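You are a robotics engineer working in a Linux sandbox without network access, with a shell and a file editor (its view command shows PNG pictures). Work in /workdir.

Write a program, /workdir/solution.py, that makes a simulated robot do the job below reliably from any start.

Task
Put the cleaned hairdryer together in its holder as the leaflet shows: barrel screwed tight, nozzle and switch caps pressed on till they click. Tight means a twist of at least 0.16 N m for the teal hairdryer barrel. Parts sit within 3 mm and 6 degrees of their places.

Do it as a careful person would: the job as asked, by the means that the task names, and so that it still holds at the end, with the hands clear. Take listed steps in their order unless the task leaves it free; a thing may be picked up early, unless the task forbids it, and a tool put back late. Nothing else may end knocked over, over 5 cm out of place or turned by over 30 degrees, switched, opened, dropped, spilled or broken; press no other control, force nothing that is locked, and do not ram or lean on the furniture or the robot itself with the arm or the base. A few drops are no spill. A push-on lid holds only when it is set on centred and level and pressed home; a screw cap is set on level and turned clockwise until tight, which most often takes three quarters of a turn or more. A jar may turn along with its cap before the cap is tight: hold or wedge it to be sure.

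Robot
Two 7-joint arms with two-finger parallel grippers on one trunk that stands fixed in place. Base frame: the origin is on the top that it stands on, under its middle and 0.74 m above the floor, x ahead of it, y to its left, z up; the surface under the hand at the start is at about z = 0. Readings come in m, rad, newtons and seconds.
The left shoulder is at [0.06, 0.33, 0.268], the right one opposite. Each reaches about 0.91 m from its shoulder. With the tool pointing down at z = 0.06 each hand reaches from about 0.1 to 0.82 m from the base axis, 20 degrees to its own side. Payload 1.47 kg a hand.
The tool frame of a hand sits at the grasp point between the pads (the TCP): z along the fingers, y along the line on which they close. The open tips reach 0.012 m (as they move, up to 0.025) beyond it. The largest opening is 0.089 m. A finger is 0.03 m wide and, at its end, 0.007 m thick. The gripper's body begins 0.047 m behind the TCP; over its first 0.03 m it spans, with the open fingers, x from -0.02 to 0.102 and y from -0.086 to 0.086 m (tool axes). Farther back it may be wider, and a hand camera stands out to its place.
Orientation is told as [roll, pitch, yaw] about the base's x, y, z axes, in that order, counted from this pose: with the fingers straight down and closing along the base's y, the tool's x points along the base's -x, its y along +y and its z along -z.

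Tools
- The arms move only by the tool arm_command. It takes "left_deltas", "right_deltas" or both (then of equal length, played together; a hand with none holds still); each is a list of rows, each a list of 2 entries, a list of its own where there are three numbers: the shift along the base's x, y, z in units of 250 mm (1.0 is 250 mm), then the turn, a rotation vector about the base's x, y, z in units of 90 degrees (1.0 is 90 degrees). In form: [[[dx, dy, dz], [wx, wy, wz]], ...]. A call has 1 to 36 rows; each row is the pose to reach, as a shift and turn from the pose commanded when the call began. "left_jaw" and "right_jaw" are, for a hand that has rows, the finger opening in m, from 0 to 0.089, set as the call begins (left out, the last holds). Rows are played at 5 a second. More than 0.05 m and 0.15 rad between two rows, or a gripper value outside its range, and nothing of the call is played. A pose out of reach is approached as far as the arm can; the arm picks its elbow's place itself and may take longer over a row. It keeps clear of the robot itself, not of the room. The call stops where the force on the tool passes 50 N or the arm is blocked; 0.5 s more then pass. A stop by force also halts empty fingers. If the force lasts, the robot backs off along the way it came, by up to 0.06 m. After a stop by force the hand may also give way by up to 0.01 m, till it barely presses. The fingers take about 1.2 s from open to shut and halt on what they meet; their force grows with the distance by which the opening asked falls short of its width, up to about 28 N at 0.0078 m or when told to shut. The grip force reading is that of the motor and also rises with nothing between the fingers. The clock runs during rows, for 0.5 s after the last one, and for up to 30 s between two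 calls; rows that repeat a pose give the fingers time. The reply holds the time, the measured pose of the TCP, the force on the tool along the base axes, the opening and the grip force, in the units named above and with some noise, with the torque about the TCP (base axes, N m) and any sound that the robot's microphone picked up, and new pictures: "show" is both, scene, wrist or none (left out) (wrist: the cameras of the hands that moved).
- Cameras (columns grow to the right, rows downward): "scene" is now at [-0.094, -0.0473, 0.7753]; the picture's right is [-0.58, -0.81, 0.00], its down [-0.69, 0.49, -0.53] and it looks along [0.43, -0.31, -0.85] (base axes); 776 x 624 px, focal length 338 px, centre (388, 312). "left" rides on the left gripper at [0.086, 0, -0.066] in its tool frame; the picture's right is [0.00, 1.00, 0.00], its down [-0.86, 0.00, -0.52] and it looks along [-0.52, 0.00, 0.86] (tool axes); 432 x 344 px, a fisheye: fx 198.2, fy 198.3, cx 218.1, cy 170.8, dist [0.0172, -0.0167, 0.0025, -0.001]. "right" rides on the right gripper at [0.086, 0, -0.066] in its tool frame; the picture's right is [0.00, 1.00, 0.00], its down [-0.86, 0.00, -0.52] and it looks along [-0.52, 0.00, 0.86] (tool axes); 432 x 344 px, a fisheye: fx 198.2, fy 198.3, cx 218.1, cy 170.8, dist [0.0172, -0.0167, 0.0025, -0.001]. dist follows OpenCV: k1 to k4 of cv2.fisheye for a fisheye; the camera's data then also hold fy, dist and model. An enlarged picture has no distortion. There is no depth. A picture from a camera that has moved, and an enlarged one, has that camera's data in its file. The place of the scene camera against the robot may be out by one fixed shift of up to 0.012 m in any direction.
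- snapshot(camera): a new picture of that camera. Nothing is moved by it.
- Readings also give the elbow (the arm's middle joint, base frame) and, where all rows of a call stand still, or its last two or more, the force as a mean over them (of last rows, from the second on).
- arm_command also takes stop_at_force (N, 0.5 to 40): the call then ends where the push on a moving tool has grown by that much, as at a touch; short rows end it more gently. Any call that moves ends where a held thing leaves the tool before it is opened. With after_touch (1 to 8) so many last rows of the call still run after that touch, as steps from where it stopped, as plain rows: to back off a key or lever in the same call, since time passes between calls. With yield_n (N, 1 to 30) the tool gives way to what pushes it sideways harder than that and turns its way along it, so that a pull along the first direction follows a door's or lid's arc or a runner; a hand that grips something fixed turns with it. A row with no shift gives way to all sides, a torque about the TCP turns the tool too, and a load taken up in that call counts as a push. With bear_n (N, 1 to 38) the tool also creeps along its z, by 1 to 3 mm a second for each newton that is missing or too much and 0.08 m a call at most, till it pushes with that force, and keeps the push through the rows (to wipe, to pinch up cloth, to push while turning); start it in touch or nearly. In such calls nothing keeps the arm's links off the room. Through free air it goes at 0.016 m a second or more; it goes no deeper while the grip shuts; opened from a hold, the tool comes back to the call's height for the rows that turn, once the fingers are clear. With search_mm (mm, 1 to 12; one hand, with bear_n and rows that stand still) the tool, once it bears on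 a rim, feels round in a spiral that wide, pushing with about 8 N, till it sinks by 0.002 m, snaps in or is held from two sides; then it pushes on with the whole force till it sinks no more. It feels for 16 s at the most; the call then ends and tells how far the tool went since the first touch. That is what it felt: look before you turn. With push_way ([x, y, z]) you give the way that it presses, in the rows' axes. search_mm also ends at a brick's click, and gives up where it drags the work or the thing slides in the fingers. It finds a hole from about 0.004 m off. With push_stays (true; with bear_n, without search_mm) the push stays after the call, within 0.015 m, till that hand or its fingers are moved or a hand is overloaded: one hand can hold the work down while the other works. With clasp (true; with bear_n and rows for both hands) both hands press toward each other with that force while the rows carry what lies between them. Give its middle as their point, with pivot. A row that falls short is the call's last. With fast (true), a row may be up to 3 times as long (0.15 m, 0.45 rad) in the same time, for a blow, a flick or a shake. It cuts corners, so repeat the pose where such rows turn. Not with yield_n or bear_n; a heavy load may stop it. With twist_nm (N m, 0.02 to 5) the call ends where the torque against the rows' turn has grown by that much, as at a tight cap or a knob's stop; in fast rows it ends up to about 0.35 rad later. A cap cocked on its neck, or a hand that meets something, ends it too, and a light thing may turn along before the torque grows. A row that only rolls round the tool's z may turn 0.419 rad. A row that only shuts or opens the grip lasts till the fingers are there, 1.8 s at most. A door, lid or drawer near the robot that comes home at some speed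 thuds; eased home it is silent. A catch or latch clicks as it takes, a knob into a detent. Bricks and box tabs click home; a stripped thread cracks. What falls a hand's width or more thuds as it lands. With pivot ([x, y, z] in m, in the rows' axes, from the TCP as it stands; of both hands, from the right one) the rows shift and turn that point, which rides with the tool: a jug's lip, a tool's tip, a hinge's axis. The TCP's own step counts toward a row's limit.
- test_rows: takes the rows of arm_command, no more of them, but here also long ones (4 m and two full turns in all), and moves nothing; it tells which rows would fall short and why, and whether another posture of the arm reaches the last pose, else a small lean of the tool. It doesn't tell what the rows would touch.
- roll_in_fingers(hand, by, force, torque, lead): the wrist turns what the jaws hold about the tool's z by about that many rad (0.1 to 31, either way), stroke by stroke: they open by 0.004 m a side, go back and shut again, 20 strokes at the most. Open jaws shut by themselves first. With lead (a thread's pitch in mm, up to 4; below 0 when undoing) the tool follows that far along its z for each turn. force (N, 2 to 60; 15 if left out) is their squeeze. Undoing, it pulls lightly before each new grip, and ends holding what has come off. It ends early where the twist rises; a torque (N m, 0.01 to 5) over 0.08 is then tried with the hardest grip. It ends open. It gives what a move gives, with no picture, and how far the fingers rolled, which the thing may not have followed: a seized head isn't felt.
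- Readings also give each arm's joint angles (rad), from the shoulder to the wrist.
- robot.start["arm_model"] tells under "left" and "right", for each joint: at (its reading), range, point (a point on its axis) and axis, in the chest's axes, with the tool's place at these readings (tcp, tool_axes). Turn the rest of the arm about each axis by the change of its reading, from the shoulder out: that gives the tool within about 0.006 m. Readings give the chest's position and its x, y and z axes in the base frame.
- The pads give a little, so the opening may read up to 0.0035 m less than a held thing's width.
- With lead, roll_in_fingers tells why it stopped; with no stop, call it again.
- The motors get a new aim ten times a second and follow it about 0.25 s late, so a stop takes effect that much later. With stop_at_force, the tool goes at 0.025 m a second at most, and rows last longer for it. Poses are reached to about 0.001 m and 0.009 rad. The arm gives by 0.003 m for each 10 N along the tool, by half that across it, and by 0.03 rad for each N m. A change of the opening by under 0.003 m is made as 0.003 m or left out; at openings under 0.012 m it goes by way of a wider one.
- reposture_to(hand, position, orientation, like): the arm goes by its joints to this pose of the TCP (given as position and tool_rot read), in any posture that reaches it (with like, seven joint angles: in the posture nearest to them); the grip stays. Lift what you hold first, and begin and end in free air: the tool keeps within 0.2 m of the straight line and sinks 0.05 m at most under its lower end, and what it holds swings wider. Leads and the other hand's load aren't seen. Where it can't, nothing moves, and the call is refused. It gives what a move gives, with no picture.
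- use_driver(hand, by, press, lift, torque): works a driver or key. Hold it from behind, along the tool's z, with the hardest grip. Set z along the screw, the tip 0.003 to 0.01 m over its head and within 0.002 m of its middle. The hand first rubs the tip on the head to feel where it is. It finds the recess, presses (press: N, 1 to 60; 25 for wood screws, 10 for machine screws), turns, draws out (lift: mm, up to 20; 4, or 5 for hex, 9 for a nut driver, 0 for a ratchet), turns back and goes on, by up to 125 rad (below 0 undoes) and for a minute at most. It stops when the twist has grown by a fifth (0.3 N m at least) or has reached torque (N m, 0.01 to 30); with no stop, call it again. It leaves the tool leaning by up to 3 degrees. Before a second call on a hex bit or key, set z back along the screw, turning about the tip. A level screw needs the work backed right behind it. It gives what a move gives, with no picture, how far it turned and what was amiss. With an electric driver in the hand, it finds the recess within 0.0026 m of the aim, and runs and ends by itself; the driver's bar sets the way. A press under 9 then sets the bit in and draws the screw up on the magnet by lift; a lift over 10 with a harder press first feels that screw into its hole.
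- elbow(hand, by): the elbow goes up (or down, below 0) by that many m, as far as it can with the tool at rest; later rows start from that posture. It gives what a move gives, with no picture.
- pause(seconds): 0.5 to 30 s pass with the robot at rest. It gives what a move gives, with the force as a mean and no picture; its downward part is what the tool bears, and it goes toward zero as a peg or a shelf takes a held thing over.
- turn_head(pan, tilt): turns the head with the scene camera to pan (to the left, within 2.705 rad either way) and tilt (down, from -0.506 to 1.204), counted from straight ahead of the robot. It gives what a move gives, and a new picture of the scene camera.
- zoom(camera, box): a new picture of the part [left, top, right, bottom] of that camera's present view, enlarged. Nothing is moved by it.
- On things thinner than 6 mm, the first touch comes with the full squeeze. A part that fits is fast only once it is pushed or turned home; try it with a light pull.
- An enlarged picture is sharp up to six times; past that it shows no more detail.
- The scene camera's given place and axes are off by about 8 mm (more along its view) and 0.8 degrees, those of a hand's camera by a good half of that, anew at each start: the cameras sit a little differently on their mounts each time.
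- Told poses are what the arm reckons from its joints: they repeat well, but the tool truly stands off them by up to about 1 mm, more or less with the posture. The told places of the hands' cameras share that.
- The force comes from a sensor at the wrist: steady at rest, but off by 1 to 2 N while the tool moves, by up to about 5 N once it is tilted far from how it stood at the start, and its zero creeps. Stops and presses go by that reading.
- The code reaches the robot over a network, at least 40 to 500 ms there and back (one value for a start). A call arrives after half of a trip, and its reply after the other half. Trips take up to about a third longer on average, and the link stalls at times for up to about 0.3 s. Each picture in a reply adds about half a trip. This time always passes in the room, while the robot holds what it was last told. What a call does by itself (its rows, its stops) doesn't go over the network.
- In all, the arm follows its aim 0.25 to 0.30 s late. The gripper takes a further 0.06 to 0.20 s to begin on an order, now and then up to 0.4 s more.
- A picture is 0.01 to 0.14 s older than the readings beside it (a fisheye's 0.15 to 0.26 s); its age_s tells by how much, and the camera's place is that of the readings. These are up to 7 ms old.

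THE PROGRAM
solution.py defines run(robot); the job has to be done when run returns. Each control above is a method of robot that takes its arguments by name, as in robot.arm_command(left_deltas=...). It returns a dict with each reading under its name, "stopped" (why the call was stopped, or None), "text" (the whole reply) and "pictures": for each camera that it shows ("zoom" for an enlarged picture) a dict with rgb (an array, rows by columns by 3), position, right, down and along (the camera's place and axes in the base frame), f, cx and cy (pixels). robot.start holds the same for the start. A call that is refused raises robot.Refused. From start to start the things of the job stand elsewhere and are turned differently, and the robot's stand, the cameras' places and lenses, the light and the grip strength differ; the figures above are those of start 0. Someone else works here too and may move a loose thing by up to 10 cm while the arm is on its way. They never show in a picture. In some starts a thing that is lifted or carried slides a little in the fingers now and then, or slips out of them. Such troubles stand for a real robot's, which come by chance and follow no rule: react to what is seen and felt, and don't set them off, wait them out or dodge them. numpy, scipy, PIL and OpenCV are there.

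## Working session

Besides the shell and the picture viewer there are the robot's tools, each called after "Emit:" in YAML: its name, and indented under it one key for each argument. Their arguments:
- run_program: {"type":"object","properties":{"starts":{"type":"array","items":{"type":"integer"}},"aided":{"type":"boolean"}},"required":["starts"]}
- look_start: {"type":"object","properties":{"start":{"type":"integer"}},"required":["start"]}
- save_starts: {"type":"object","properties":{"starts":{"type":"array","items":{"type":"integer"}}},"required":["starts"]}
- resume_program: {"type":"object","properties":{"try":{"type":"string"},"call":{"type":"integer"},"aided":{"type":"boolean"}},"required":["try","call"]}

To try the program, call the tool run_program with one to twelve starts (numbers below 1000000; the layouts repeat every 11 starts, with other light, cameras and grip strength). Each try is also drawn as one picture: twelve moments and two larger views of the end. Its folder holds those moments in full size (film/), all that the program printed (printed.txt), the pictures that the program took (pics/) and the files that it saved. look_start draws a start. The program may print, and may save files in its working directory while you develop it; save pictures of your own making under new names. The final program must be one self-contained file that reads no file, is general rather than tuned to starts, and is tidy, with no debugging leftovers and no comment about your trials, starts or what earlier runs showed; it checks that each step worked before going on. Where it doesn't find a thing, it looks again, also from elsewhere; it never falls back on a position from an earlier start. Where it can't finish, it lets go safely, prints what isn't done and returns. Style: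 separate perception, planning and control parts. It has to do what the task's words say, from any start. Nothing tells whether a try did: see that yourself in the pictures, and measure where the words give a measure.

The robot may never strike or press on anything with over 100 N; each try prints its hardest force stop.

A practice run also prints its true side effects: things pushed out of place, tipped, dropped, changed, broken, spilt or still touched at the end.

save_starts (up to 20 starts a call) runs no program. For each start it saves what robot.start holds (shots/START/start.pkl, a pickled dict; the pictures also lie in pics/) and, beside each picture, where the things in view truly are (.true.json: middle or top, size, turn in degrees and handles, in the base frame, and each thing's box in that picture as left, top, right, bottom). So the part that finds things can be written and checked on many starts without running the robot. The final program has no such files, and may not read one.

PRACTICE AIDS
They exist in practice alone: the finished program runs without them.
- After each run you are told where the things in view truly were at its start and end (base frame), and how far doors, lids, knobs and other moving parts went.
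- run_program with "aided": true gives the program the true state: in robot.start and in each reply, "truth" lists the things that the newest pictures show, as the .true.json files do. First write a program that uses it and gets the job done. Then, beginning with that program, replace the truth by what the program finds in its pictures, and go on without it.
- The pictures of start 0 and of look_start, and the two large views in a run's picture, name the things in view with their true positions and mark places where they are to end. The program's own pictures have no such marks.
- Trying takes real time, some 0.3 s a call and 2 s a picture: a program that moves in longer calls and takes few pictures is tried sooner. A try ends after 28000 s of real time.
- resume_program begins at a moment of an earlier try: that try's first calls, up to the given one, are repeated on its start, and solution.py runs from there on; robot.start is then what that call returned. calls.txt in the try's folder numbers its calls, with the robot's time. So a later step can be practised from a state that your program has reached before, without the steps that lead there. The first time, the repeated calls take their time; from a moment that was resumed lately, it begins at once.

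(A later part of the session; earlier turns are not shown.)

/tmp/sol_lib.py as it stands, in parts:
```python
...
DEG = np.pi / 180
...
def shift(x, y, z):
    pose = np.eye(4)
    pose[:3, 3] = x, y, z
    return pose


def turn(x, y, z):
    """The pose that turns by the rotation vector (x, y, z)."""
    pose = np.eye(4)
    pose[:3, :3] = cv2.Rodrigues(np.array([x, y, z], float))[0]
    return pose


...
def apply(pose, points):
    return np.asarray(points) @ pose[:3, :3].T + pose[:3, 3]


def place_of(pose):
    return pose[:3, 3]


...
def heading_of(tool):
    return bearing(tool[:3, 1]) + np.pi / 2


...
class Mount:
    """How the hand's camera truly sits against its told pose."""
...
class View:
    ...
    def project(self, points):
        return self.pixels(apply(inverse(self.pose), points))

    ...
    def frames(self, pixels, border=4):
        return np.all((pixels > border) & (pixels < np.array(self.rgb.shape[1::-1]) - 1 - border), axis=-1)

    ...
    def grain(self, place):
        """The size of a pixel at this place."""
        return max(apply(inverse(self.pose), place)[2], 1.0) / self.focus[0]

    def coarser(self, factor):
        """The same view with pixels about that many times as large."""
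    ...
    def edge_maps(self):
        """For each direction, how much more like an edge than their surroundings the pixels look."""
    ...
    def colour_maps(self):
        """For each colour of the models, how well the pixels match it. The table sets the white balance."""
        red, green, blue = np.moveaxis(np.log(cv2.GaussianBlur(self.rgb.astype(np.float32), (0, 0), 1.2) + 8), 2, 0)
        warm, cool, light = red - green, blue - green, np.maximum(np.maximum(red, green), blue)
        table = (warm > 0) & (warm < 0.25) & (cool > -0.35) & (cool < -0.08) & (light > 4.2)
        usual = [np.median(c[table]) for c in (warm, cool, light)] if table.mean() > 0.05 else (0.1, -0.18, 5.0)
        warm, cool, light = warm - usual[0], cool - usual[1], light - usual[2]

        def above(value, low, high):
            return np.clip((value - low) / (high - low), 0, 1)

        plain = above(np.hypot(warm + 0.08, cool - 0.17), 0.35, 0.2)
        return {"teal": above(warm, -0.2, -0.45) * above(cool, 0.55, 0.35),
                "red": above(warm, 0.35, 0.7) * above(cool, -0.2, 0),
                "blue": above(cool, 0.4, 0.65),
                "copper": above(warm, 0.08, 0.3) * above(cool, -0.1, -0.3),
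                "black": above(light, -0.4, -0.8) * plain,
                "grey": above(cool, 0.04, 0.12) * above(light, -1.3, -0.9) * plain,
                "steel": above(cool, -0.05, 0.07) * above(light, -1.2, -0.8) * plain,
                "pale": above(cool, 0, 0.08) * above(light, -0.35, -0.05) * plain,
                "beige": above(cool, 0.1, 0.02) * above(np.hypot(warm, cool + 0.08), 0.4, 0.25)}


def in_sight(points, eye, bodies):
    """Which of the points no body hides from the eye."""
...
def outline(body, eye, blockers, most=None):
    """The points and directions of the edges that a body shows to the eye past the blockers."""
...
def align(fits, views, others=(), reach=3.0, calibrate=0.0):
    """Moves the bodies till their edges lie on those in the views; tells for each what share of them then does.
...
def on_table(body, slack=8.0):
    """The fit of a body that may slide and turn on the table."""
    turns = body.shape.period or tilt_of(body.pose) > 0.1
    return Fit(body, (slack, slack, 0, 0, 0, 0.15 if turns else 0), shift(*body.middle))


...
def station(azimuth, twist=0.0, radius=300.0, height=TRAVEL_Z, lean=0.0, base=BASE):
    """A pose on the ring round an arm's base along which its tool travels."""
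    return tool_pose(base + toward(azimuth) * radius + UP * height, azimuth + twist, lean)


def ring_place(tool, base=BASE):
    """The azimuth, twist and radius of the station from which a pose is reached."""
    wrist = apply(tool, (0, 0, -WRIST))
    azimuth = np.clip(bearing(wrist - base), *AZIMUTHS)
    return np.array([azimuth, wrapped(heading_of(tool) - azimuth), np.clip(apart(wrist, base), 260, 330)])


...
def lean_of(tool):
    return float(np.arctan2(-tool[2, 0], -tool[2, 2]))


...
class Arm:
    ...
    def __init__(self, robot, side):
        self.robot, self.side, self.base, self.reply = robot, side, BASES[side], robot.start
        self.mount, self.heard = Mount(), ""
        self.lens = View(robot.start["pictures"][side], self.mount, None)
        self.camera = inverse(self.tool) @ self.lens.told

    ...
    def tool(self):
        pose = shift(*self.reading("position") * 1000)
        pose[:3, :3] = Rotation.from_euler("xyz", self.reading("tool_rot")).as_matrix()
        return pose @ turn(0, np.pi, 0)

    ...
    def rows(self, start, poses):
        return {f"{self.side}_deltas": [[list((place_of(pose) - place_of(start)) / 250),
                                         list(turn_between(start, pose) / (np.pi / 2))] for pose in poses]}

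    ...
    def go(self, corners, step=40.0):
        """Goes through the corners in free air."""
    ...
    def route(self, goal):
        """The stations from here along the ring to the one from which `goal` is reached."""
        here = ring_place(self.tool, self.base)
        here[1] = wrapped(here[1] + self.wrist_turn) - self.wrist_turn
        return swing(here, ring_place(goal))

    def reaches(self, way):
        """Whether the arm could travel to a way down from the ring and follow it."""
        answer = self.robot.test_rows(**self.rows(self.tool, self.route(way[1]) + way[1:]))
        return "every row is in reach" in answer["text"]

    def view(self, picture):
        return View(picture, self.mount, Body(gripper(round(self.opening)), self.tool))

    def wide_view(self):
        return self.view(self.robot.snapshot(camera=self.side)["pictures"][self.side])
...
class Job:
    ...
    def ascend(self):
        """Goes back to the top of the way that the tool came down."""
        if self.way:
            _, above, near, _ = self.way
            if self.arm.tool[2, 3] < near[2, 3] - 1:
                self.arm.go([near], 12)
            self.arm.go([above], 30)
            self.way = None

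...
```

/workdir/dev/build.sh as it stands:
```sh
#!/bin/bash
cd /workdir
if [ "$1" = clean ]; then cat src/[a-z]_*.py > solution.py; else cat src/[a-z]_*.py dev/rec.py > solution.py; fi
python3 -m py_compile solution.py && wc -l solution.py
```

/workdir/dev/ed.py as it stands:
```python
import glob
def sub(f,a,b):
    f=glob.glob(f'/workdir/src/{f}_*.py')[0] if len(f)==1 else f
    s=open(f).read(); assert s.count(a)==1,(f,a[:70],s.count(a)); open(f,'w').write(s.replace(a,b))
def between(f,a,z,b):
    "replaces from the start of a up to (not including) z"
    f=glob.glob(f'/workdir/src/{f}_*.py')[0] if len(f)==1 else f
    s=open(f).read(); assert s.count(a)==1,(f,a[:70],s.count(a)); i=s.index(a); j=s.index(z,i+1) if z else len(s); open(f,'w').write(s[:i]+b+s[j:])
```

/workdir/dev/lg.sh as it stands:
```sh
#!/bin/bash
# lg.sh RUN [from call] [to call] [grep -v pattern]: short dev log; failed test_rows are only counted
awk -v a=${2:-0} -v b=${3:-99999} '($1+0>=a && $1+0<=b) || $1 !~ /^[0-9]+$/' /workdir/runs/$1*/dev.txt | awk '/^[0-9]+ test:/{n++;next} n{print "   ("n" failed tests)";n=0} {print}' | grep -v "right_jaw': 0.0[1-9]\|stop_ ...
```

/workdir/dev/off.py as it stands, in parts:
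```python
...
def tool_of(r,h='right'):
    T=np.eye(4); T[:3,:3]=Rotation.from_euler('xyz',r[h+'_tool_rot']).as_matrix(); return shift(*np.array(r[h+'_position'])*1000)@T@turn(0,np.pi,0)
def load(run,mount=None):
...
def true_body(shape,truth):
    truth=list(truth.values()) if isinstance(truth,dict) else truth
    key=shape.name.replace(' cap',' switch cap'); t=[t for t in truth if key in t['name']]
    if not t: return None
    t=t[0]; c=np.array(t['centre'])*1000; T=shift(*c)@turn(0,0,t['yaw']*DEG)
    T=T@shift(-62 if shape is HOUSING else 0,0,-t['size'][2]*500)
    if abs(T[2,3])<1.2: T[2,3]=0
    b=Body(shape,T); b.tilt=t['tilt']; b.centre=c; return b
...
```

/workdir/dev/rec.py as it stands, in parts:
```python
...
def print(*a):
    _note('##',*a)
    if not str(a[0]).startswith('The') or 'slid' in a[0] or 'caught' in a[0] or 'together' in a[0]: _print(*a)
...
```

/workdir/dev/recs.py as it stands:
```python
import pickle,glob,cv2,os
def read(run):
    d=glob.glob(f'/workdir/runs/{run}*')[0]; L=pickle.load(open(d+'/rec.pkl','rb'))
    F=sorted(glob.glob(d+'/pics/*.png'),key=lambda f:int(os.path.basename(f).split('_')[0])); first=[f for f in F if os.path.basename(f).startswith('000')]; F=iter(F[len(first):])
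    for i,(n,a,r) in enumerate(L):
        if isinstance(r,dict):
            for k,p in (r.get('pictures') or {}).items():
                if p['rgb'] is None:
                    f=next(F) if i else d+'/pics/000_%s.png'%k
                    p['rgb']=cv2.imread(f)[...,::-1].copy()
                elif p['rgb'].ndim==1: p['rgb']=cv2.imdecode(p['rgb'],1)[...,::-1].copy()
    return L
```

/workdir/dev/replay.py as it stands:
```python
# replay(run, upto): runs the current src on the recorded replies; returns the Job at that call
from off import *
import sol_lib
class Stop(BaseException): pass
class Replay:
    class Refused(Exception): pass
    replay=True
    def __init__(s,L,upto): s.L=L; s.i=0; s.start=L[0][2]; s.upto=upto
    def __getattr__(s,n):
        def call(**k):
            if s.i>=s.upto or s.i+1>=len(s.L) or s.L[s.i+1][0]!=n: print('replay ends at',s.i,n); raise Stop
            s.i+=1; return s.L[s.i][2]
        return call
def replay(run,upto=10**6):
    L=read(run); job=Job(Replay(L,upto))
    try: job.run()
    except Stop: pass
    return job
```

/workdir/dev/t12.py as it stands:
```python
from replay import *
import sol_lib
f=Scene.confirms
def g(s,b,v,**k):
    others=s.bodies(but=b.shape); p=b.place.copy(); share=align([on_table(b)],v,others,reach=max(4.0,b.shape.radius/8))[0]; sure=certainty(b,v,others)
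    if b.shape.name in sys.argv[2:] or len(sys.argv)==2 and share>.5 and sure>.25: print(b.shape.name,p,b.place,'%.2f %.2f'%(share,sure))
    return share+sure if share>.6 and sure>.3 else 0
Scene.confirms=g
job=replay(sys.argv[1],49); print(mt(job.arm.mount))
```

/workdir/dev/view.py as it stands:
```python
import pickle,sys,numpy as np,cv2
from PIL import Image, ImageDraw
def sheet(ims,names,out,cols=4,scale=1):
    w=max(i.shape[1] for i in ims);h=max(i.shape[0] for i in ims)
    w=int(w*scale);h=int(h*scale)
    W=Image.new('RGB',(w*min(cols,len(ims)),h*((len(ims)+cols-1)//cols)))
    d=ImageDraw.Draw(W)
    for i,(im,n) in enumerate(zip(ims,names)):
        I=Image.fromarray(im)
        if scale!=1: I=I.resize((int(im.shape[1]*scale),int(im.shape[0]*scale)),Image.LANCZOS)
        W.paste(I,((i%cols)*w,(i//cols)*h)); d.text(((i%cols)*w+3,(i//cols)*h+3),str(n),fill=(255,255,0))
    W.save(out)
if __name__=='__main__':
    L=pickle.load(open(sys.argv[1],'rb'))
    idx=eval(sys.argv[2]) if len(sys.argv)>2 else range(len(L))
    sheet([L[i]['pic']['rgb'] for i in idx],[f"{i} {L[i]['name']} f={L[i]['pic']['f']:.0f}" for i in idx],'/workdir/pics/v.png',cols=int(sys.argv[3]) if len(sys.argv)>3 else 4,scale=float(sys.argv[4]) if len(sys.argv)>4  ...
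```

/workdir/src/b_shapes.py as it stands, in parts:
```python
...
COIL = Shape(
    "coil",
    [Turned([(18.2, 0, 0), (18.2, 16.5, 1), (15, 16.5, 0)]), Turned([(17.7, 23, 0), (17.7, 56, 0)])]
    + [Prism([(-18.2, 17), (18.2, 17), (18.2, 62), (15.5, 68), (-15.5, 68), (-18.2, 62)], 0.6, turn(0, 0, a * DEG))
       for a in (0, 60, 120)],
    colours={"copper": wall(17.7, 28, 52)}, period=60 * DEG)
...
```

```bash
cd /workdir && cat > dev/t11.py <<'E'
from off import *
M=Mount(); M.error=shift(0.18,3.7,3.48)@turn(-7.76e-3,-1.67e-3,-2.64e-3)
L,V,truth=load('022',M)
B=true_body(COIL,L[0][2]['truth'])
vs=[V[i] for i in (17,20,186,188)]
align([on_table(B)],vs); print(B.place)
ims=[]
for v in vs:
    v=v.coarser(0.9/v.grain(B.middle))
    sp=apply(B.pose,COIL.colours['copper']); sp=sp[in_sight(sp,v.eye,[B])]; u=v.project(sp); u=u[v.frames(u)].astype(int)
    p,w=outline(B,v.eye,[B],most=130); a=v.project(p+w)-v.project(p); lay=np.round(np.arctan2(a[:,1],a[:,0])*8/np.pi).astype(int)%8; q=v.project(p); k=v.frames(q); q=(q[k]+.5).astype(int)
    print(len(u),v.colour_maps['copper'][u[:,1],u[:,0]].mean().round(2),len(q),v.edge_maps[lay[k],q[:,1],q[:,0]].mean().round(2))
E
cd dev && python3 t11.py
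```

```text
[428.88  91.53   0.  ]
20 0.56 56 0.54
19 0.45 89 0.45
18 0.38 90 0.49
18 0.52 89 0.51
```

```bash
cd /workdir && cat >> dev/t11.py <<'E'
for v in vs:
    v=v.coarser(0.9/v.grain(B.middle))
    red, green, blue = np.moveaxis(np.log(cv2.GaussianBlur(v.rgb.astype(np.float32), (0, 0), 1.2) + 8), 2, 0)
    warm, cool, light = red - green, blue - green, np.maximum(np.maximum(red, green), blue)
    table = (warm > 0) & (warm < 0.25) & (cool > -0.35) & (cool < -0.08) & (light > 4.2)
    us=[np.median(c[table]) for c in (warm, cool, light)]
    sp=apply(B.pose,COIL.colours['copper']); sp=sp[in_sight(sp,v.eye,[B])]; u=v.project(sp); u=u[v.frames(u)].astype(int)
    print(np.array(us),np.percentile(warm[u[:,1],u[:,0]]-us[0],[10,30,50,90]),np.percentile(cool[u[:,1],u[:,0]]-us[1],[10,50,70,90]))
E
cd dev && python3 t11.py | tail -4
```

```text
[ 0.07 -0.14  5.01] [0.15 0.26 0.31 0.43] [-0.39 -0.22 -0.17 -0.09]
[ 0.07 -0.14  4.99] [0.13 0.19 0.26 0.48] [-0.47 -0.18 -0.12 -0.08]
[ 0.07 -0.15  4.9 ] [0.1  0.14 0.25 0.46] [-0.43 -0.17 -0.06 -0.04]
[ 0.07 -0.15  4.77] [0.15 0.21 0.28 0.49] [-0.48 -0.22 -0.14 -0.09]
```

```bash
cd /workdir/dev && python3 - <<'E'
from ed import *
sub('c','above(warm, 0.08, 0.3) * above(cool, -0.1, -0.3)','above(warm, 0.06, 0.2) * above(cool, -0.02, -0.14)')
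sub('g','''            self.arm.go([above], 30)
''','''            self.arm.go([above, station(*self.arm.ring_place)], 35)
''')
sub('g','''            self.arm.go([above, station(*self.arm.ring_place)], 35)
''','''            self.arm.go([above, station(*ring_place(above))], 35)
''')
between('f','    def reaches(self, way):','    def view(self','''    def reaches(self, way):
        """Whether the arm could travel to a way down from the ring and follow it."""
        key = np.round(np.r_[self.tool.ravel(), way[-1].ravel()], 1).tobytes()
        if key not in self.tested:
            answer = self.robot.test_rows(**self.rows(self.tool, self.route(way[1]) + way[1:]))
            self.tested[key] = "every row is in reach" in answer["text"]
        return self.tested[key]

''')
sub('f','self.mount, self.heard = Mount(), ""','self.mount, self.heard, self.tested = Mount(), "", {}')
E
python3 t12.py 022 coil; cd ..; dev/build.sh
```

```text
coil [426.6  93.3   0. ] [429.36  91.98   0.  ] 0.82 0.56
replay ends at 49 arm_command
[ 0.05  4.11  3.22 -6.85 -1.95 -3.2 ]
1645 solution.py
```

Emit:
run_program:
  starts: [11,12,13,14]
  aided: true

```text
start 11: the program ran to its end; ended at 838 s after 467 calls; force stops 0; side effects: none; picture: runs/023_start11/film.png
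truly, at the start (base frame, m): teal hairdryer housing middle [0.176, -0.325, 0.027], turned -98.0 degrees; white lint filter middle [0.18, -0.168, 0.011], turned 49.0 degrees; hairdryer fan motor middle [0.345, -0.118, 0.033], turned -163.0 degrees; copper heater coil middle [0.453, -0.355, 0.034], turned -171.0 degrees; beige mica sleeve middle [0.411, -0.547, 0.046], turned -21.0 degrees; steel front grille middle [0.427, -0.431, 0.008], turned 95.0 degrees; teal hairdryer barrel middle [0.274, -0.56, 0.028], turned -47.0 degrees; black hairdryer nozzle middle [0.142, -0.588, 0.031], turned 167.0 degrees; red switch cap middle [0.255, -0.193, 0.007], turned 127.0 degrees; blue switch cap middle [0.084, -0.427, 0.007], turned 148.0 degrees; pink gift box lid flap middle [0.315, 0.023, 0.002], turned to 0.0 degrees (shut 90.0, open 0.0); pink gift box left lid wing middle [0.421, 0.121, 0.002], turned to 0.0 degrees (shut 90.0, open 0.0); leaflet middle [0.592, -0.32, 0.133], turned -90.0 degrees; pink gift box lid middle [0.315, 0.124, 0.002], turned to 0.0 degrees (shut 90.0, open 0.0); desk bell middle [0.7, 0.05, 0.428], turned 90.0 degrees; pink gift box left back ear middle [0.431, 0.231, 0.002], turned to 0.0 degrees (shut 90.0, open 0.0)
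truly, at the end (base frame, m): teal hairdryer housing middle [0.335, -0.352, 0.039], turned -90.0 degrees; white lint filter middle [0.335, -0.291, 0.026], turned -10.0 degrees; hairdryer fan motor middle [0.336, -0.291, 0.053], turned 167.0 degrees; copper heater coil middle [0.337, -0.292, 0.106], turned -91.0 degrees; beige mica sleeve middle [0.336, -0.292, 0.095], turned 9.0 degrees; steel front grille middle [0.336, -0.292, 0.162], turned 110.0 degrees; teal hairdryer barrel middle [0.335, -0.291, 0.109], turned -142.0 degrees; black hairdryer nozzle middle [0.335, -0.291, 0.177], turned -90.0 degrees; red switch cap middle [0.335, -0.353, 0.05], turned 37.0 degrees; blue switch cap middle [0.335, -0.389, 0.05], turned -151.0 degrees; pink gift box inner wall middle [0.315, 0.508, 0.002], turned to -0.0 degrees (shut 90.0, open 0.0); pink gift box wall top middle [0.315, 0.481, 0.002], turned to -0.0 degrees (shut 90.0, open 0.0); pink gift box front wall middle [0.315, 0.453, 0.002], turned to -0.0 degrees (shut 90.0, open 0.0); pink gift box right side middle [0.199, 0.342, 0.002], turned to 0.0 degrees (shut 90.0, open 0.0); pink gift box middle [0.315, 0.342, 0.002], turned -180.0 degrees; pink gift box left front ear middle [0.431, 0.454, 0.002], turned to -0.0 degrees (shut 90.0, open 0.0)
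truly, parts that move: pink gift box lid flap turns from 90 (shut) to 0 (open) degrees: 0 at the start, 0 to 0 on the way, 0 at the end; pink gift box left lid wing turns from 90 (shut) to 0 (open) degrees: 0 at the start, 0 to 0 on the way, 0 at the end; pink gift box lid turns from 90 (shut) to 0 (open) degrees: 0 at the start, 0 to 0 on the way, 0 at the end; pink gift box left back ear turns from 90 (shut) to 0 (open) degrees: 0 at the start, 0 to 0 on the way, 0 at the end; pink gift box inner wall turns from 90 (shut) to 0 (open) degrees: -0 at the start, -0 to -0 on the way, -0 at the end; pink gift box wall top turns from 90 (shut) to 0 (open) degrees: -0 at the start, -0 to -0 on the way, -0 at the end; pink gift box front wall turns from 90 (shut) to 0 (open) degrees: -0 at the start, -0 to -0 on the way, -0 at the end; pink gift box right side turns from 90 (shut) to 0 (open) degrees: 0 at the start, 0 to 0 on the way, 0 at the end
The housing has slid by 2.2 mm in the fingers.
The housing has caught 15.1 mm too high.
Setback: the fingers closed to 0 mm, not on the red cap.
The hairdryer is put together.
cpu 69 s, calls 467

start 12: the program ran to its end; ended at 220 s after 101 calls; force stops 0; side effects: none; picture: runs/023_start12/film.png
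truly, at the start (base frame, m): teal hairdryer housing middle [0.184, -0.118, 0.027], turned 84.0 degrees; white lint filter middle [0.183, 0.034, 0.011], turned 46.0 degrees; hairdryer fan motor middle [0.09, 0.05, 0.033], turned -105.0 degrees; copper heater coil middle [0.428, 0.091, 0.034], turned -71.0 degrees; beige mica sleeve middle [0.442, -0.237, 0.046], turned -10.0 degrees; steel front grille middle [0.442, -0.04, 0.008], turned 113.0 degrees; teal hairdryer barrel middle [0.36, -0.339, 0.028], turned 168.0 degrees; black hairdryer nozzle middle [0.242, -0.401, 0.031], turned -59.0 degrees; red switch cap middle [0.274, 0.1, 0.007], turned -94.0 degrees; blue switch cap middle [0.321, 0.15, 0.007], turned 134.0 degrees; leaflet middle [0.586, -0.097, 0.133], turned -90.0 degrees; empty tissue box middle [0.71, -0.1, 0.441], turned 94.0 degrees; snake plant middle [0.7, -0.47, 0.575], turned 90.0 degrees; pink gift box lid flap middle [0.315, 0.223, 0.002], turned to 0.0 degrees (shut 90.0, open 0.0); desk bell middle [0.7, 0.25, 0.428], turned 90.0 degrees; desk bell button middle [0.7, 0.25, 0.463], slid to -0.0 (shut 0.0, open 0.006)
truly, at the end (base frame, m): teal hairdryer housing middle [0.335, -0.153, 0.039], turned -90.0 degrees; white lint filter middle [0.183, 0.034, 0.011], turned 46.0 degrees; hairdryer fan motor middle [0.09, 0.05, 0.033], turned -105.0 degrees; copper heater coil middle [0.428, 0.091, 0.034], turned -71.0 degrees; beige mica sleeve middle [0.442, -0.237, 0.046], turned -10.0 degrees; steel front grille middle [0.442, -0.04, 0.008], turned 113.0 degrees; teal hairdryer barrel middle [0.36, -0.339, 0.028], turned 168.0 degrees; black hairdryer nozzle middle [0.242, -0.4, 0.031], turned -59.0 degrees; red switch cap middle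 [0.274, 0.1, 0.007], turned -94.0 degrees; blue switch cap middle [0.321, 0.15, 0.007], turned 134.0 degrees; leaflet middle [0.586, -0.097, 0.133], turned -90.0 degrees; pink gift box right side middle [0.199, 0.542, 0.002], turned to 0.0 degrees (shut 90.0, open 0.0); pink gift box right front ear middle [0.199, 0.654, 0.002], turned to -0.0 degrees (shut 90.0, open 0.0); pink gift box middle [0.315, 0.542, 0.002], turned -180.0 degrees; pink gift box front wall middle [0.315, 0.653, 0.002], turned to -0.0 degrees (shut 90.0, open 0.0); pink gift box wall top middle [0.315, 0.681, 0.002], turned to -0.0 degrees (shut 90.0, open 0.0)
truly, parts that move: pink gift box lid flap turns from 90 (shut) to 0 (open) degrees: 0 at the start, 0 to 0 on the way, 0 at the end; desk bell button slides from 0 (shut) to 6 (open) mm: -0 at the start, -0 to -0 on the way, -0 at the end; pink gift box right back ear turns from 90 (shut) to 0 (open) degrees: 0 at the start, 0 to 0 on the way, 0 at the end; pink gift box front wall turns from 90 (shut) to 0 (open) degrees: -0 at the start, -0 to -0 on the way, -0 at the end; pink gift box back wall turns from 90 (shut) to 0 (open) degrees: -0 at the start, -0 to -0 on the way, -0 at the end; pink gift box right lid wing turns from 90 (shut) to 0 (open) degrees: 0 at the start, 0 to 0 on the way, 0 at the end; pink gift box left side turns from 90 (shut) to 0 (open) degrees: 0 at the start, 0 to 0 on the way, 0 at the end; pink gift box right side turns from 90 (shut) to 0 (open) degrees: 0 at the start, 0 to 0 on the way, 0 at the end
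The housing has slid by 4.7 mm in the fingers.
Setback: the arm did not get where it was sent.
Setback: the arm did not get where it was sent.
Setback: the arm did not get where it was sent.
Setback: the arm did not get where it was sent.
Setback: the arm did not get where it was sent.
Setback: the arm did not get where it was sent.
Setback: the arm did not get where it was sent.
Setback: the arm did not get where it was sent.
Stopped: the filter did not get into its place in 8 moves. Not done: filter, motor, coil, sleeve, barrel, grille, nozzle, red cap, blue cap.
Traceback (most recent call last):
  File "solution.py", line 1640, in run
    try: _run(R)
         ~~~~^^^
  File "solution.py", line 1595, in run
    job.withdraw()
    ~~~~~~~~~~~~^^
  File "solution.py", line 1584, in withdraw
    self.ascend()
    ~~~~~~~~~~~^^
  File "solution.py", line 1285, in ascend
    self.arm.go([above, station(*ring_place(above))], 35)
    ~~~~~~~~~~~^^^^^^^^^^^^^^^^^^^^^^^^^^^^^^^^^^^^^^^^^^
  File "solution.py", line 1193, in go
    raise Setback("the arm did not get where it was sent")
<run_path>.Setback: the arm did not get where it was sent

cpu 46 s, calls 101

start 13: the program ran to its end; ended at 876 s after 463 calls; force stops 0; side effects: none; picture: runs/023_start13/film.png
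truly, at the start (base frame, m): teal hairdryer housing middle [0.138, -0.192, 0.027], turned 156.0 degrees; white lint filter middle [0.416, -0.086, 0.011], turned 64.0 degrees; hairdryer fan motor middle [0.201, -0.063, 0.033], turned -71.0 degrees; copper heater coil middle [0.43, 0.015, 0.034], turned -116.0 degrees; beige mica sleeve middle [0.377, -0.494, 0.046], turned 55.0 degrees; steel front grille middle [0.428, -0.354, 0.008], turned -32.0 degrees; teal hairdryer barrel middle [0.29, -0.461, 0.053], turned -103.0 degrees; black hairdryer nozzle middle [0.224, -0.35, 0.031], turned 174.0 degrees; red switch cap middle [0.16, 0.061, 0.007], turned 63.0 degrees; blue switch cap middle [0.278, -0.043, 0.007], turned -51.0 degrees; leaflet middle [0.592, -0.22, 0.133], turned -90.0 degrees; empty tissue box middle [0.71, -0.2, 0.441], turned 94.0 degrees; pink gift box lid flap middle [0.315, 0.123, 0.002], turned to 0.0 degrees (shut 90.0, open 0.0); desk bell button middle [0.7, 0.15, 0.463], slid to -0.0 (shut 0.0, open 0.006); pink gift box left lid wing middle [0.421, 0.221, 0.002], turned to 0.0 degrees (shut 90.0, open 0.0); pink gift box lid middle [0.315, 0.224, 0.002], turned to 0.0 degrees (shut 90.0, open 0.0)
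truly, at the end (base frame, m): teal hairdryer housing middle [0.336, -0.251, 0.039], turned -90.0 degrees; white lint filter middle [0.337, -0.19, 0.026], turned 35.0 degrees; hairdryer fan motor middle [0.337, -0.19, 0.053], turned -73.0 degrees; copper heater coil middle [0.337, -0.189, 0.106], turned -106.0 degrees; beige mica sleeve middle [0.338, -0.189, 0.095], turned 114.0 degrees; steel front grille middle [0.337, -0.19, 0.162], turned -15.0 degrees; teal hairdryer barrel middle [0.336, -0.19, 0.109], turned 97.0 degrees; black hairdryer nozzle middle [0.336, -0.19, 0.178], turned -89.0 degrees; red switch cap middle [0.336, -0.252, 0.05], turned 33.0 degrees; blue switch cap middle [0.336, -0.288, 0.05], turned -51.0 degrees; pink gift box right side middle [0.199, 0.442, 0.002], turned to 0.0 degrees (shut 90.0, open 0.0); pink gift box wall top middle [0.315, 0.581, 0.002], turned to -0.0 degrees (shut 90.0, open 0.0); pink gift box inner wall middle [0.315, 0.608, 0.002], turned to -0.0 degrees (shut 90.0, open 0.0); pink gift box front wall middle [0.315, 0.553, 0.002], turned to -0.0 degrees (shut 90.0, open 0.0); pink gift box middle [0.315, 0.442, 0.002], turned -180.0 degrees; pink gift box right back ear middle [0.199, 0.331, 0.002], turned to 0.0 degrees (shut 90.0, open 0.0)
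truly, parts that move: pink gift box lid flap turns from 90 (shut) to 0 (open) degrees: 0 at the start, 0 to 0 on the way, 0 at the end; desk bell button slides from 0 (shut) to 6 (open) mm: -0 at the start, -0 to -0 on the way, -0 at the end; pink gift box left lid wing turns from 90 (shut) to 0 (open) degrees: 0 at the start, 0 to 0 on the way, 0 at the end; pink gift box lid turns from 90 (shut) to 0 (open) degrees: 0 at the start, 0 to 0 on the way, 0 at the end; pink gift box right side turns from 90 (shut) to 0 (open) degrees: 0 at the start, 0 to 0 on the way, 0 at the end; pink gift box wall top turns from 90 (shut) to 0 (open) degrees: -0 at the start, -0 to -0 on the way, -0 at the end; pink gift box inner wall turns from 90 (shut) to 0 (open) degrees: -0 at the start, -0 to -0 on the way, -0 at the end; pink gift box front wall turns from 90 (shut) to 0 (open) degrees: -0 at the start, -0 to -0 on the way, -0 at the end
Setback: the fingers closed to 0 mm, not on the motor.
The hairdryer is put together.
cpu 64 s, calls 463

start 14: the program ran to its end; ended at 562 s after 305 calls; force stops 0; side effects: none; picture: runs/023_start14/film.png
truly, at the start (base frame, m): teal hairdryer housing middle [0.217, -0.373, 0.027], turned -88.0 degrees; white lint filter middle [0.252, -0.11, 0.011], turned -8.0 degrees; hairdryer fan motor middle [0.42, -0.255, 0.033], turned 130.0 degrees; copper heater coil middle [0.331, -0.216, 0.034], turned 13.0 degrees; beige mica sleeve middle [0.39, -0.631, 0.046], turned -179.0 degrees; steel front grille middle [0.429, -0.338, 0.008], turned -158.0 degrees; teal hairdryer barrel middle [0.246, -0.638, 0.028], turned -145.0 degrees; black hairdryer nozzle middle [0.079, -0.449, 0.031], turned -129.0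 degrees; red switch cap middle [0.157, -0.224, 0.007], turned -13.0 degrees; blue switch cap middle [0.271, -0.2, 0.007], turned 26.0 degrees; pink gift box left lid wing middle [0.421, 0.071, 0.002], turned to 0.0 degrees (shut 90.0, open 0.0); pink gift box lid flap middle [0.315, -0.027, 0.002], turned to 0.0 degrees (shut 90.0, open 0.0); pink gift box lid middle [0.315, 0.074, 0.002], turned to 0.0 degrees (shut 90.0, open 0.0); pink gift box left back ear middle [0.431, 0.181, 0.002], turned to 0.0 degrees (shut 90.0, open 0.0); leaflet middle [0.584, -0.311, 0.133], turned -91.0 degrees; pink gift box back wall middle [0.315, 0.18, 0.002], turned to -0.0 degrees (shut 90.0, open 0.0)
truly, at the end (base frame, m): teal hairdryer housing middle [0.335, -0.402, 0.039], turned -91.0 degrees; white lint filter middle [0.337, -0.34, 0.026], turned -54.0 degrees; hairdryer fan motor middle [0.337, -0.341, 0.053], turned 130.0 degrees; copper heater coil middle [0.337, -0.34, 0.106], turned -1.0 degrees; beige mica sleeve middle [0.337, -0.34, 0.095], turned -134.0 degrees; steel front grille middle [0.429, -0.338, 0.008], turned -158.0 degrees; teal hairdryer barrel middle [0.336, -0.341, 0.109], turned 110.0 degrees; red switch cap middle [0.157, -0.224, 0.007], turned -13.0 degrees; blue switch cap middle [0.271, -0.2, 0.007], turned 26.0 degrees; leaflet middle [0.584, -0.311, 0.133], turned -91.0 degrees; pink gift box right front ear middle [0.199, 0.404, 0.002], turned to -0.0 degrees (shut 90.0, open 0.0); pink gift box lid flap middle [0.315, -0.027, 0.002], turned to 0.0 degrees (shut 90.0, open 0.0); pink gift box inner wall middle [0.315, 0.458, 0.002], turned to -0.0 degrees (shut 90.0, open 0.0); pink gift box wall top middle [0.315, 0.431, 0.002], turned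 to -0.0 degrees (shut 90.0, open 0.0); pink gift box front wall middle [0.315, 0.403, 0.002], turned to -0.0 degrees (shut 90.0, open 0.0); empty tissue box middle [0.71, -0.35, 0.441], turned 94.0 degrees
truly, parts that move: pink gift box left lid wing turns from 90 (shut) to 0 (open) degrees: 0 at the start, 0 to 0 on the way, 0 at the end; pink gift box lid flap turns from 90 (shut) to 0 (open) degrees: 0 at the start, 0 to 0 on the way, 0 at the end; pink gift box lid turns from 90 (shut) to 0 (open) degrees: 0 at the start, 0 to 0 on the way, 0 at the end; pink gift box left back ear turns from 90 (shut) to 0 (open) degrees: 0 at the start, 0 to 0 on the way, 0 at the end; pink gift box back wall turns from 90 (shut) to 0 (open) degrees: -0 at the start, -0 to -0 on the way, -0 at the end; pink gift box inner wall turns from 90 (shut) to 0 (open) degrees: -0 at the start, -0 to -0 on the way, -0 at the end; pink gift box wall top turns from 90 (shut) to 0 (open) degrees: -0 at the start, -0 to -0 on the way, -0 at the end; pink gift box front wall turns from 90 (shut) to 0 (open) degrees: -0 at the start, -0 to -0 on the way, -0 at the end
The coil has slid by 1.8 mm in the fingers.
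Setback: the arm did not get where it was sent.
Setback: the arm did not get where it was sent.
Setback: the arm did not get where it was sent.
Setback: the arm did not get where it was sent.
Setback: the arm did not get where it was sent.
Setback: the arm did not get where it was sent.
Setback: the arm did not get where it was sent.
Setback: the arm did not get where it was sent.
Stopped: the barrel did not get into its place in 8 moves. Not done: barrel, grille, nozzle, red cap, blue cap.
Traceback (most recent call last):
  File "solution.py", line 1640, in run
    try: _run(R)
         ~~~~^^^
  File "solution.py", line 1595, in run
    job.withdraw()
    ~~~~~~~~~~~~^^
  File "solution.py", line 1584, in withdraw
    self.ascend()
    ~~~~~~~~~~~^^
  File "solution.py", line 1285, in ascend
    self.arm.go([above, station(*ring_place(above))], 35)
    ~~~~~~~~~~~^^^^^^^^^^^^^^^^^^^^^^^^^^^^^^^^^^^^^^^^^^
  File "solution.py", line 1193, in go
    raise Setback("the arm did not get where it was sent")
<run_path>.Setback: the arm did not get where it was sent

cpu 59 s, calls 305
```

```bash
cd /workdir && dev/lg.sh 023_start12 50 96 | head -24; echo; dev/lg.sh 023_start14 205 300 | head -30; cat > dev/q.py <<'E'
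# q.py RUN a b: pose and joints of the calls
from off import *
import pickle
L=pickle.load(open(glob.glob(f'/workdir/runs/{sys.argv[1]}*')[0]+'/rec.pkl','rb'))
for i in range(int(sys.argv[2]),min(int(sys.argv[3])+1,len(L))):
    n,a,r=L[i]
    if isinstance(r,dict) and 'right_position' in r and n not in('zoom','snapshot','test_rows'):
        T=tool_of(r); x=[l for l in r['text'].split('\n') if not l.startswith(('left','right_','chest','head ','time'))]
        print(i,n[:7],len(a.get('right_deltas',[])),'t%.0f'%r['time'],place_of(T).round(1),'h%.0f l%.0f'%(heading_of(T)/DEG,lean_of(T)/DEG),np.array(r['right_joint angles']).round(1),'w%.1f'%(r['right_grip_width']*1000),str(x)[:int(os.environ.get('W',110))] if x else '')
E
cd dev; python3 q.py 023_start12 72 86
```

```text
52 PLAN housing ([183. -124. 30.] h84 l-0 tw25 -> [336. -145. 42.] h-90 l-0 tw-124 True) [0.15 -0.57 0.46 2.39 0.26 1.29 -0.24]
57 confirms housing [183.97 -117.76 26.75] tilt 0 merit 1.69 c 0.83
61 cmd {right_jaw: 0.0} [183.7 -123.9 30.9] F [-0.4 -0.6 2.6] T [-0.05 0.18 0.02] w 0.032 q7 -0.791 []
62 in hand housing share 0.77 at [5.97 0.27 4.26] change [-0.09 0.22 0.09] [0.05 -0.27 -0.]
67 in hand housing share 0.88 at [7.18 -0.11 8.14] change [1.21 -0.37 3.88] [0.02 0.35 -0.]
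67 ## The housing has slid by 4.7 mm in the fingers.
71 cmd {stop_at_force: 6} [335.2 -144.5 47.9] F [0.6 0.1 -1.5] T [-0.02 0.08 0.01] w 0.032 q7 1.47 [row 14 : TOUCH; 
82 ## The housing sits 1.5 mm and 0.1 degrees off its place. 0.9069323180325376 [0.03 -1.37 0.14] [0.01 -1.52 0.]
82 mount [0.2 -1.46 3.06] [1. -2.75 5.62]
85 ## Setback: the arm did not get where it was sent.
87 ## Setback: the arm did not get where it was sent.
89 ## Setback: the arm did not get where it was sent.
91 ## Setback: the arm did not get where it was sent.
93 ## Setback: the arm did not get where it was sent.
95 ## Setback: the arm did not get where it was sent.
 File "solution.py" line 1640 in run
 try: _run(R)
 ~~~~^^^
 File "solution.py" line 1595 in run
 job.withdraw()
 ~~~~~~~~~~~~^^
 File "solution.py" line 1584 in withdraw
 self.ascend()
 ~~~~~~~~~~~^^

209 confirms barrel [245.73 -637.11 28.61] tilt 96 merit 1.44 c 0.74
213 cmd {right_jaw: 0.0} [238.8 -627.2 36.1] F [-0.6 0.1 0.2] T [0.03 -0.03 0.01] w 0.0533 q7 1.747 []
214 in hand barrel share 0.79 at [6.13 -0.15 12.78] change [0.38 -0.07 -0.36] [0.01 0.24 -0.]
218 ## Setback: the arm did not get where it was sent.
219 cmd {right_jaw: 0.0} [209.4 -568.2 269.] F [-0.4 -0.5 -1.4] T [0.07 -0.01 -0.05] w 0.0533 q7 2.161 []
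 (3 failed tests)
226 in hand barrel share 0.91 at [6.91 -0.18 12.62] change [0.78 -0.03 -0.17] [0. 0.34 0.]
230 cmd {stop_at_force: 4} [166.5 -560.1 63.9] F [0.0 -0.6 0.1] T [-0.03 0.04 -0.08] w 0.0533 q7 1.772 [row 7 : TOUCH; 
236 PLAN barrel ([158. -560. 85.] h-60 l-0 tw7 -> [336. -341. 141.] h135 l0 tw137 True) [-2.52 -0.75 1.27 1.97 -2.43 -1.47 1.71]
241 confirms barrel [157.3 -560.26 52.35] tilt 0 merit 1.54 c 0.56
245 cmd {right_jaw: 0.0} [157.6 -560.5 85.] F [-0.3 0.0 -0.1] T [0.03 -0.08 -0.01] w 0.0512 q7 2.121 []
246 in hand barrel share 0.95 at [0.47 0.05 31.96] change [0.83 0.03 -0.69] [0.03 0.29 0.]
251 in hand barrel share 0.93 at [0.66 0.01 32.12] change [0.19 -0.04 0.17] [0.05 -0.04 -0.]
255 cmd {stop_at_force: 6} [335.6 -340.1 147.2] F [-1.0 -0.1 0.0] T [0.02 -0.09 0.0] w 0.0512 q7 0.257 [row 36 : TOUCH; 
256 cmd {bear_n: 4 twist_nm: 0.1} [336.3 -340.5 146.6] F [-1.6 0.1 2.4] T [0.02 -0.07 0.02] w 0.0512 q7 1.913 []
260 cmd {right_jaw: 0.0} [336. -340.9 144.8] F [-0.7 -0.1 -0.2] T [0.0 -0.09 0.0] w 0.0515 q7 -1.934 []
261 cmd {bear_n: 4 twist_nm: 0.1} [336.1 -340.2 143.3] F [-0.9 0.8 5.5] T [0.01 -0.03 0.02] w 0.0515 q7 1.67 []
265 cmd {right_jaw: 0.0} [335.4 -340.2 141.5] F [-0.8 -0.1 -0.4] T [0.05 -0.07 0.0] w 0.0515 q7 -1.726 []
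266 cmd {bear_n: 4 twist_nm: 0.1} [335.8 -340.9 140.3] F [-0.8 0.6 2.5] T [0.03 -0.04 0.03] w 0.0515 q7 1.738 []
270 cmd {right_jaw: 0.0} [335.3 -340.8 138.6] F [0.0 0.3 -0.7] T [0.01 -0.06 0.01] w 0.052 q7 -1.792 []
271 cmd {bear_n: 4 twist_nm: 0.1} [335.7 -340.5 137.1] F [-0.9 0.1 2.3] T [0.06 0.0 0.03] w 0.052 q7 1.674 []
275 cmd {right_jaw: 0.0} [336. -340.4 136.] F [0.2 -0.3 -0.6] T [0.07 -0.06 0.01] w 0.052 q7 -1.747 []
276 cmd {bear_n: 4 twist_nm: 0.1} [335. -341. 134.9] F [-1.4 -1.0 0.0] T [0.01 -0.02 -0.15] w 0.052 q7 0.517 [row 23 : the torque grew by the amount asked; 
280 cmd {right_jaw: 0.0} [335.2 -340.1 135.2] F [-0.3 -0.2 -0.4] T [0.05 -0.02 -0.02] w 0.0515 q7 -1.868 []
286 ## The barrel is tight at 0.29 N m.
291 ## Setback: the arm did not get where it was sent.
293 ## Setback: the arm did not get where it was sent.
295 ## Setback: the arm did not get where it was sent.
297 ## Setback: the arm did not get where it was sent.
299 ## Setback: the arm did not get where it was sent.
72 arm_com 1 t175 [ 335.  -144.5   47.5] h-90 l-0 [-0.8 -0.6  1.5  2.7  1.   0.8  1.5] w48.5 ["right joints allow a turn about the tool's z of: [1.745, -5.061]"]
73 arm_com 7 t177 [ 335.3 -144.    72.1] h-90 l-1 [-0.7 -0.7  1.4  2.7  0.9  0.9  1.5] w48.5 ["right joints allow a turn about the tool's z of: [1.745, -5.061]"]
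74 arm_com 4 t178 [ 335.  -144.3  107. ] h-90 l-1 [-0.6 -0.7  1.2  2.6  0.8  1.   1.5] w48.5 ["right joints allow a turn about the tool's z of: [1.745, -5.061]"]
75 arm_com 5 t180 [335.3 -90.6 106.1] h264 l0 [-0.7 -0.7  1.4  2.5  0.9  1.   1.7] w48.5 ["right joints allow a turn about the tool's z of: [1.571, -5.411]"]
77 arm_com 14 t185 [335.9 -91.1 106.6] h-5 l-0 [-0.5 -0.4  1.2  2.6  0.5  0.8  0.4] w48.5 ["right joints allow a turn about the tool's z of: [3.142, -3.665]"]
79 arm_com 14 t189 [335.5 -90.7 106.2] h87 l-0 [-0.2 -0.2  0.9  2.6  0.3  0.7 -1. ] w48.5 ["right joints allow a turn about the tool's z of: [4.712, -2.094]"]
81 arm_com 14 t193 [334.8 -91.1 105.7] h179 l0 [ 0.1 -0.2  0.7  2.6  0.2  0.7 -2.5] w48.5 ["right joints allow a turn about the tool's z of: [6.283, -0.524]"]
83 arm_com 14 t200 [ 334.3 -141.9  108.3] h269 l-1 [ 2.3 -2.  -1.2  2.5 -1.5  2.2 -3.1] w48.5 ["right joints allow a turn about the tool's z of: [6.109, 0.0]"]
84 arm_com 20 t201 [ 333.1 -141.8  109.5] h269 l-1 [ 2.3 -2.  -1.2  2.5 -1.5  2.2 -3.1] w48.5 ['right hand out of reach, approached as far as the arm can: row 1 (row 1: joint 2, 7 at its end (1 is at the 
85 arm_com 19 t202 [ 332.7 -140.5  110.5] h270 l-1 [ 2.3 -2.  -1.2  2.5 -1.5  2.2 -3.1] w48.5 ['right hand out of reach, approached as far as the arm can: row 1 (row 1: joint 2, 7 at its end (1 is at the 
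86 arm_com 20 t203 [ 332.5 -140.5  110.8] h270 l-1 [ 2.3 -2.  -1.2  2.5 -1.5  2.2 -3.1] w48.5 ['right hand out of reach, approached as far as the arm can: row 1 (row 1: joint 2, 7 at its end (1 is at the 
```

```bash
cd /workdir/dev; grep "PLAN barrel" ../runs/023_start14/dev.txt | head -1; W=200 python3 q.py 023_start14 204 236 | sed 's/\["right joints allow[^"]*"\]//'; grep -n "test:" ../runs/023_start14/dev.txt | cut -c1-220 | tail -4; cat kin.py | head -30; python3 - <<'E'
import pickle,numpy as np
s=pickle.load(open('/workdir/shots/1/start.pkl','rb'))
m=s['arm_model']['right']
for k,v in m.items(): print(k,v)
E
```

```text
204 PLAN barrel ('[ 240. -627.   36.] h-55 l-35 tw7', '->', '[ 165. -564.   63.] h-30 l61 tw20', False) [-0.32 -0.73  0.22  2.52  0.15  1.34 -0.15]
205 arm_com 1 t360 [ 336.2 -339.4  270.1] h-2 l0 [-0.3 -0.7  0.2  2.5  0.2  1.3 -0.2] w71.5 
206 arm_com 16 t364 [ 216.6 -594.6  269.7] h-55 l-35 [-0.9 -1.2 -0.2  3.  -0.2  0.7  0. ] w71.5 
208 arm_com 10 t368 [ 216.8 -595.1   93.7] h-55 l-35 [-0.5 -0.5 -1.   3.  -2.1  0.1  1.4] w71.5 
210 arm_com 3 t369 [ 216.5 -594.7   93.2] h-55 l-35 [-0.5 -0.5 -1.   3.  -2.1  0.1  1.4] w71.5 
211 arm_com 14 t372 [ 237.5 -626.2   39.9] h-55 l-35 [ 0.2 -0.6 -1.7  2.8 -2.4  0.4  1.7] w71.5 
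212 arm_com 3 t374 [ 238.9 -627.3   36. ] h-55 l-35 [ 0.3 -0.6 -1.7  2.8 -2.4  0.4  1.7] w71.5 
213 arm_com 1 t376 [ 238.8 -627.2   36.1] h-55 l-35 [ 0.3 -0.6 -1.7  2.8 -2.4  0.4  1.7] w53.3 
215 arm_com 8 t378 [ 216.5 -594.8   93. ] h-55 l-35 [-0.5 -0.5 -1.   3.  -2.1  0.1  1.5] w53.3 
216 arm_com 13 t382 [ 176.6 -562.7  270.2] h-55 l-0 [-2.3 -0.4  0.9  2.2 -2.8 -1.3  2.5] w53.3 
217 arm_com 15 t384 [ 212.6 -569.6  269.3] h-30 l34 [-3.1 -0.8  1.7  1.8 -2.9 -1.7  2.2] w53.3 ['right hand out of reach, approached as far as the arm can: row 10 (row 10: joint 1, 6 at its end (1 is at the shoulder); short by 0.006 m and 0.07 rad)', "right joints allow a turn about the tool's 
218 arm_com 6 t385 [ 209.4 -568.4  269.1] h-30 l35 [-3.1 -0.8  1.7  1.8 -2.9 -1.7  2.2] w53.3 ['right hand out of reach, approached as far as the arm can: row 1 (row 1: joint 1, 6 at its end (1 is at the shoulder); short by 0.009 m and 0.105 rad)', "right joints allow a turn about the tool's z
219 arm_com 1 t386 [ 209.4 -568.2  269. ] h-30 l35 [-3.1 -0.8  1.7  1.8 -2.9 -1.7  2.2] w53.3 
224 arm_com 19 t391 [ 166.5 -559.9  270.6] h-0 l61 [-2.8 -1.1  1.5  2.  -3.1 -1.5  1.7] w53.3 
225 arm_com 9 t394 [ 166.  -560.2  103.4] h0 l60 [-2.8 -1.4  1.8  2.  -2.7 -1.3  1.7] w53.3 
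227 arm_com 4 t395 [ 165.6 -560.    81.3] h-0 l61 [-2.9 -1.5  1.8  2.  -2.7 -1.3  1.8] w53.3 
228 arm_com 3 t396 [ 166.9 -559.9   78.3] h0 l61 [-2.9 -1.5  1.8  2.  -2.7 -1.3  1.8] w53.3 
229 arm_com 3 t398 [ 166.3 -560.7   73.9] h0 l61 [-2.9 -1.5  1.8  2.  -2.7 -1.3  1.8] w53.3 
230 arm_com 12 t400 [ 166.5 -560.1   63.9] h0 l61 [-2.9 -1.5  1.9  2.  -2.6 -1.3  1.8] w53.3 ["right joints allow a turn about the tool's z of: [1.745, -5.236]", "stopped in row 7 (right hand): the force on the tool changed by as much as was asked; the commanded pose now lies on the row's lin
231 arm_com 1 t401 [ 166.5 -560.1   63.9] h0 l61 [-2.9 -1.5  1.9  2.  -2.6 -1.3  1.8] w72.0 
232 arm_com 7 t403 [ 166.2 -559.9   89. ] h0 l61 [-2.9 -1.5  1.8  2.  -2.7 -1.3  1.7] w72.0 
233 arm_com 4 t404 [ 166.6 -559.7  103.5] h-0 l61 [-2.8 -1.4  1.8  2.  -2.7 -1.3  1.7] w72.0 
234 arm_com 15 t408 [ 328.4 -522.3  270.4] h0 l0 [-2.5 -0.7  1.3  2.  -2.4 -1.5  1.7] w72.0 
89:220 test: right hand would fall short: row 3, 4, 5 (row 3: joint 1, 6 at its end (1 is at the shoulder); short by 0.047 m and 0.471 rad; another posture of the arm reaches the last pose)
90:221 test: right hand would fall short: row 4, 5, 6, 7 (row 4: joint 1, 7 at its end (1 is at the shoulder); short by 0.084 m and 0.541 rad; another posture of the arm reaches the last pose)
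91:222 test: right hand would fall short: row 3, 4, 5, 6 (row 3: joint 1, 7 at its end (1 is at the shoulder); short by 0.057 m and 0.401 rad; another posture of the arm reaches the last pose)
class Kin:
    def __init__(s,start,h):
        m=start['arm_model'][h]; s.at=np.array(m['at']); s.range=np.array(m['range'])
        c=np.array(start['chest position']); A=np.array(start['chest axes']).T
        s.point=np.array(m['point'])@A.T+c; s.axis=np.array(m['axis'])@A.T; s.axis/=np.linalg.norm(s.axis,axis=1)[:,None]
        s.tcp=A@np.array(m['tcp'])+c; s.R=Rot.from_matrix(A@np.array(m['tool_axes']).T).as_matrix()
    def fk(s,q):
        R=np.eye(3); t=np.zeros(3); P=[]; A=[]
        Q=Rot.from_rotvec(s.axis*(q-s.at)[:,None]).as_matrix()
        for i in range(7):
            P.append(R@s.point[i]+t); A.append(R@s.axis[i])
            t=t+R@(s.point[i]-Q[i]@s.point[i]); R=R@Q[i]
        return R@s.tcp+t,R@s.R,np.array(P),np.array(A)
    def ik(s,p,R,q,fix=None,n=100):
        q=np.array(q,float)
        for _ in range(n):
            p1,R1,P,A=s.fk(q)
            e=np.r_[p-p1,0.3*LOG(R@R1.T)]
            if np.linalg.norm(e)<1e-5: return q
            J=np.r_[np.cross(A,p1-P).T,0.3*A.T]
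            if fix is not None: J[:,fix]=0
            d=J.T@np.linalg.solve(J@J.T+1e-4*np.eye(6),e)
            q=np.clip(q+d*min(1,0.3/np.abs(d).max()),s.range[:,0],s.range[:,1])
        return None
def natural(K,p,R,h='right'):
    b=K.point[0]; w=p-R[:,2]*0.247
    az=np.arctan2(w[1]-b[1],w[0]-b[0]); sg=K.axis[0][2]
    best=None
    rel=(np.arctan2(R[1,0],R[0,0])-az+np.pi)%(2*np.pi)-np.pi
    for q3 in (0,0.3,-0.3,0.7,-0.7,1.1,-1.1):
at [-0.96883, -0.67003, 0.63547, 2.24606, 0.37943, 1.47061, 2.65709]
range [[-3.05433, 3.05433], [-2.02458, 2.05949], [-3.05433, 3.05433], [-0.05236, 3.15905], [-3.05433, 3.05433], [-1.65806, 3.10669], [-3.05433, 3.05433]]
point [[0.06, -0.33, 0.0], [0.06, -0.33, 0.0], [-0.0431, -0.18, 0.2297], [0.0014, -0.1897, 0.2559], [0.3227, -0.3263, 0.2934], [0.3227, -0.3263, 0.2934], [0.39, -0.3617, 0.1964]]
axis [[0.0, 0.0, 1.0], [0.8242, 0.5663, 0.0], [-0.3517, 0.5119, 0.7838], [0.3999, 0.8392, -0.3686], [0.8805, -0.4634, -0.0998], [0.4657, 0.8849, -0.0001], [0.0002, -0.0002, -1.0]]
slides [False, False, False, False, False, False, False]
tcp [0.39, -0.3618, 0.0466]
tool_axes [[-1.0, 0.0, -0.0002], [0.0, 1.0, -0.0002], [0.0002, -0.0002, -1.0]]
```

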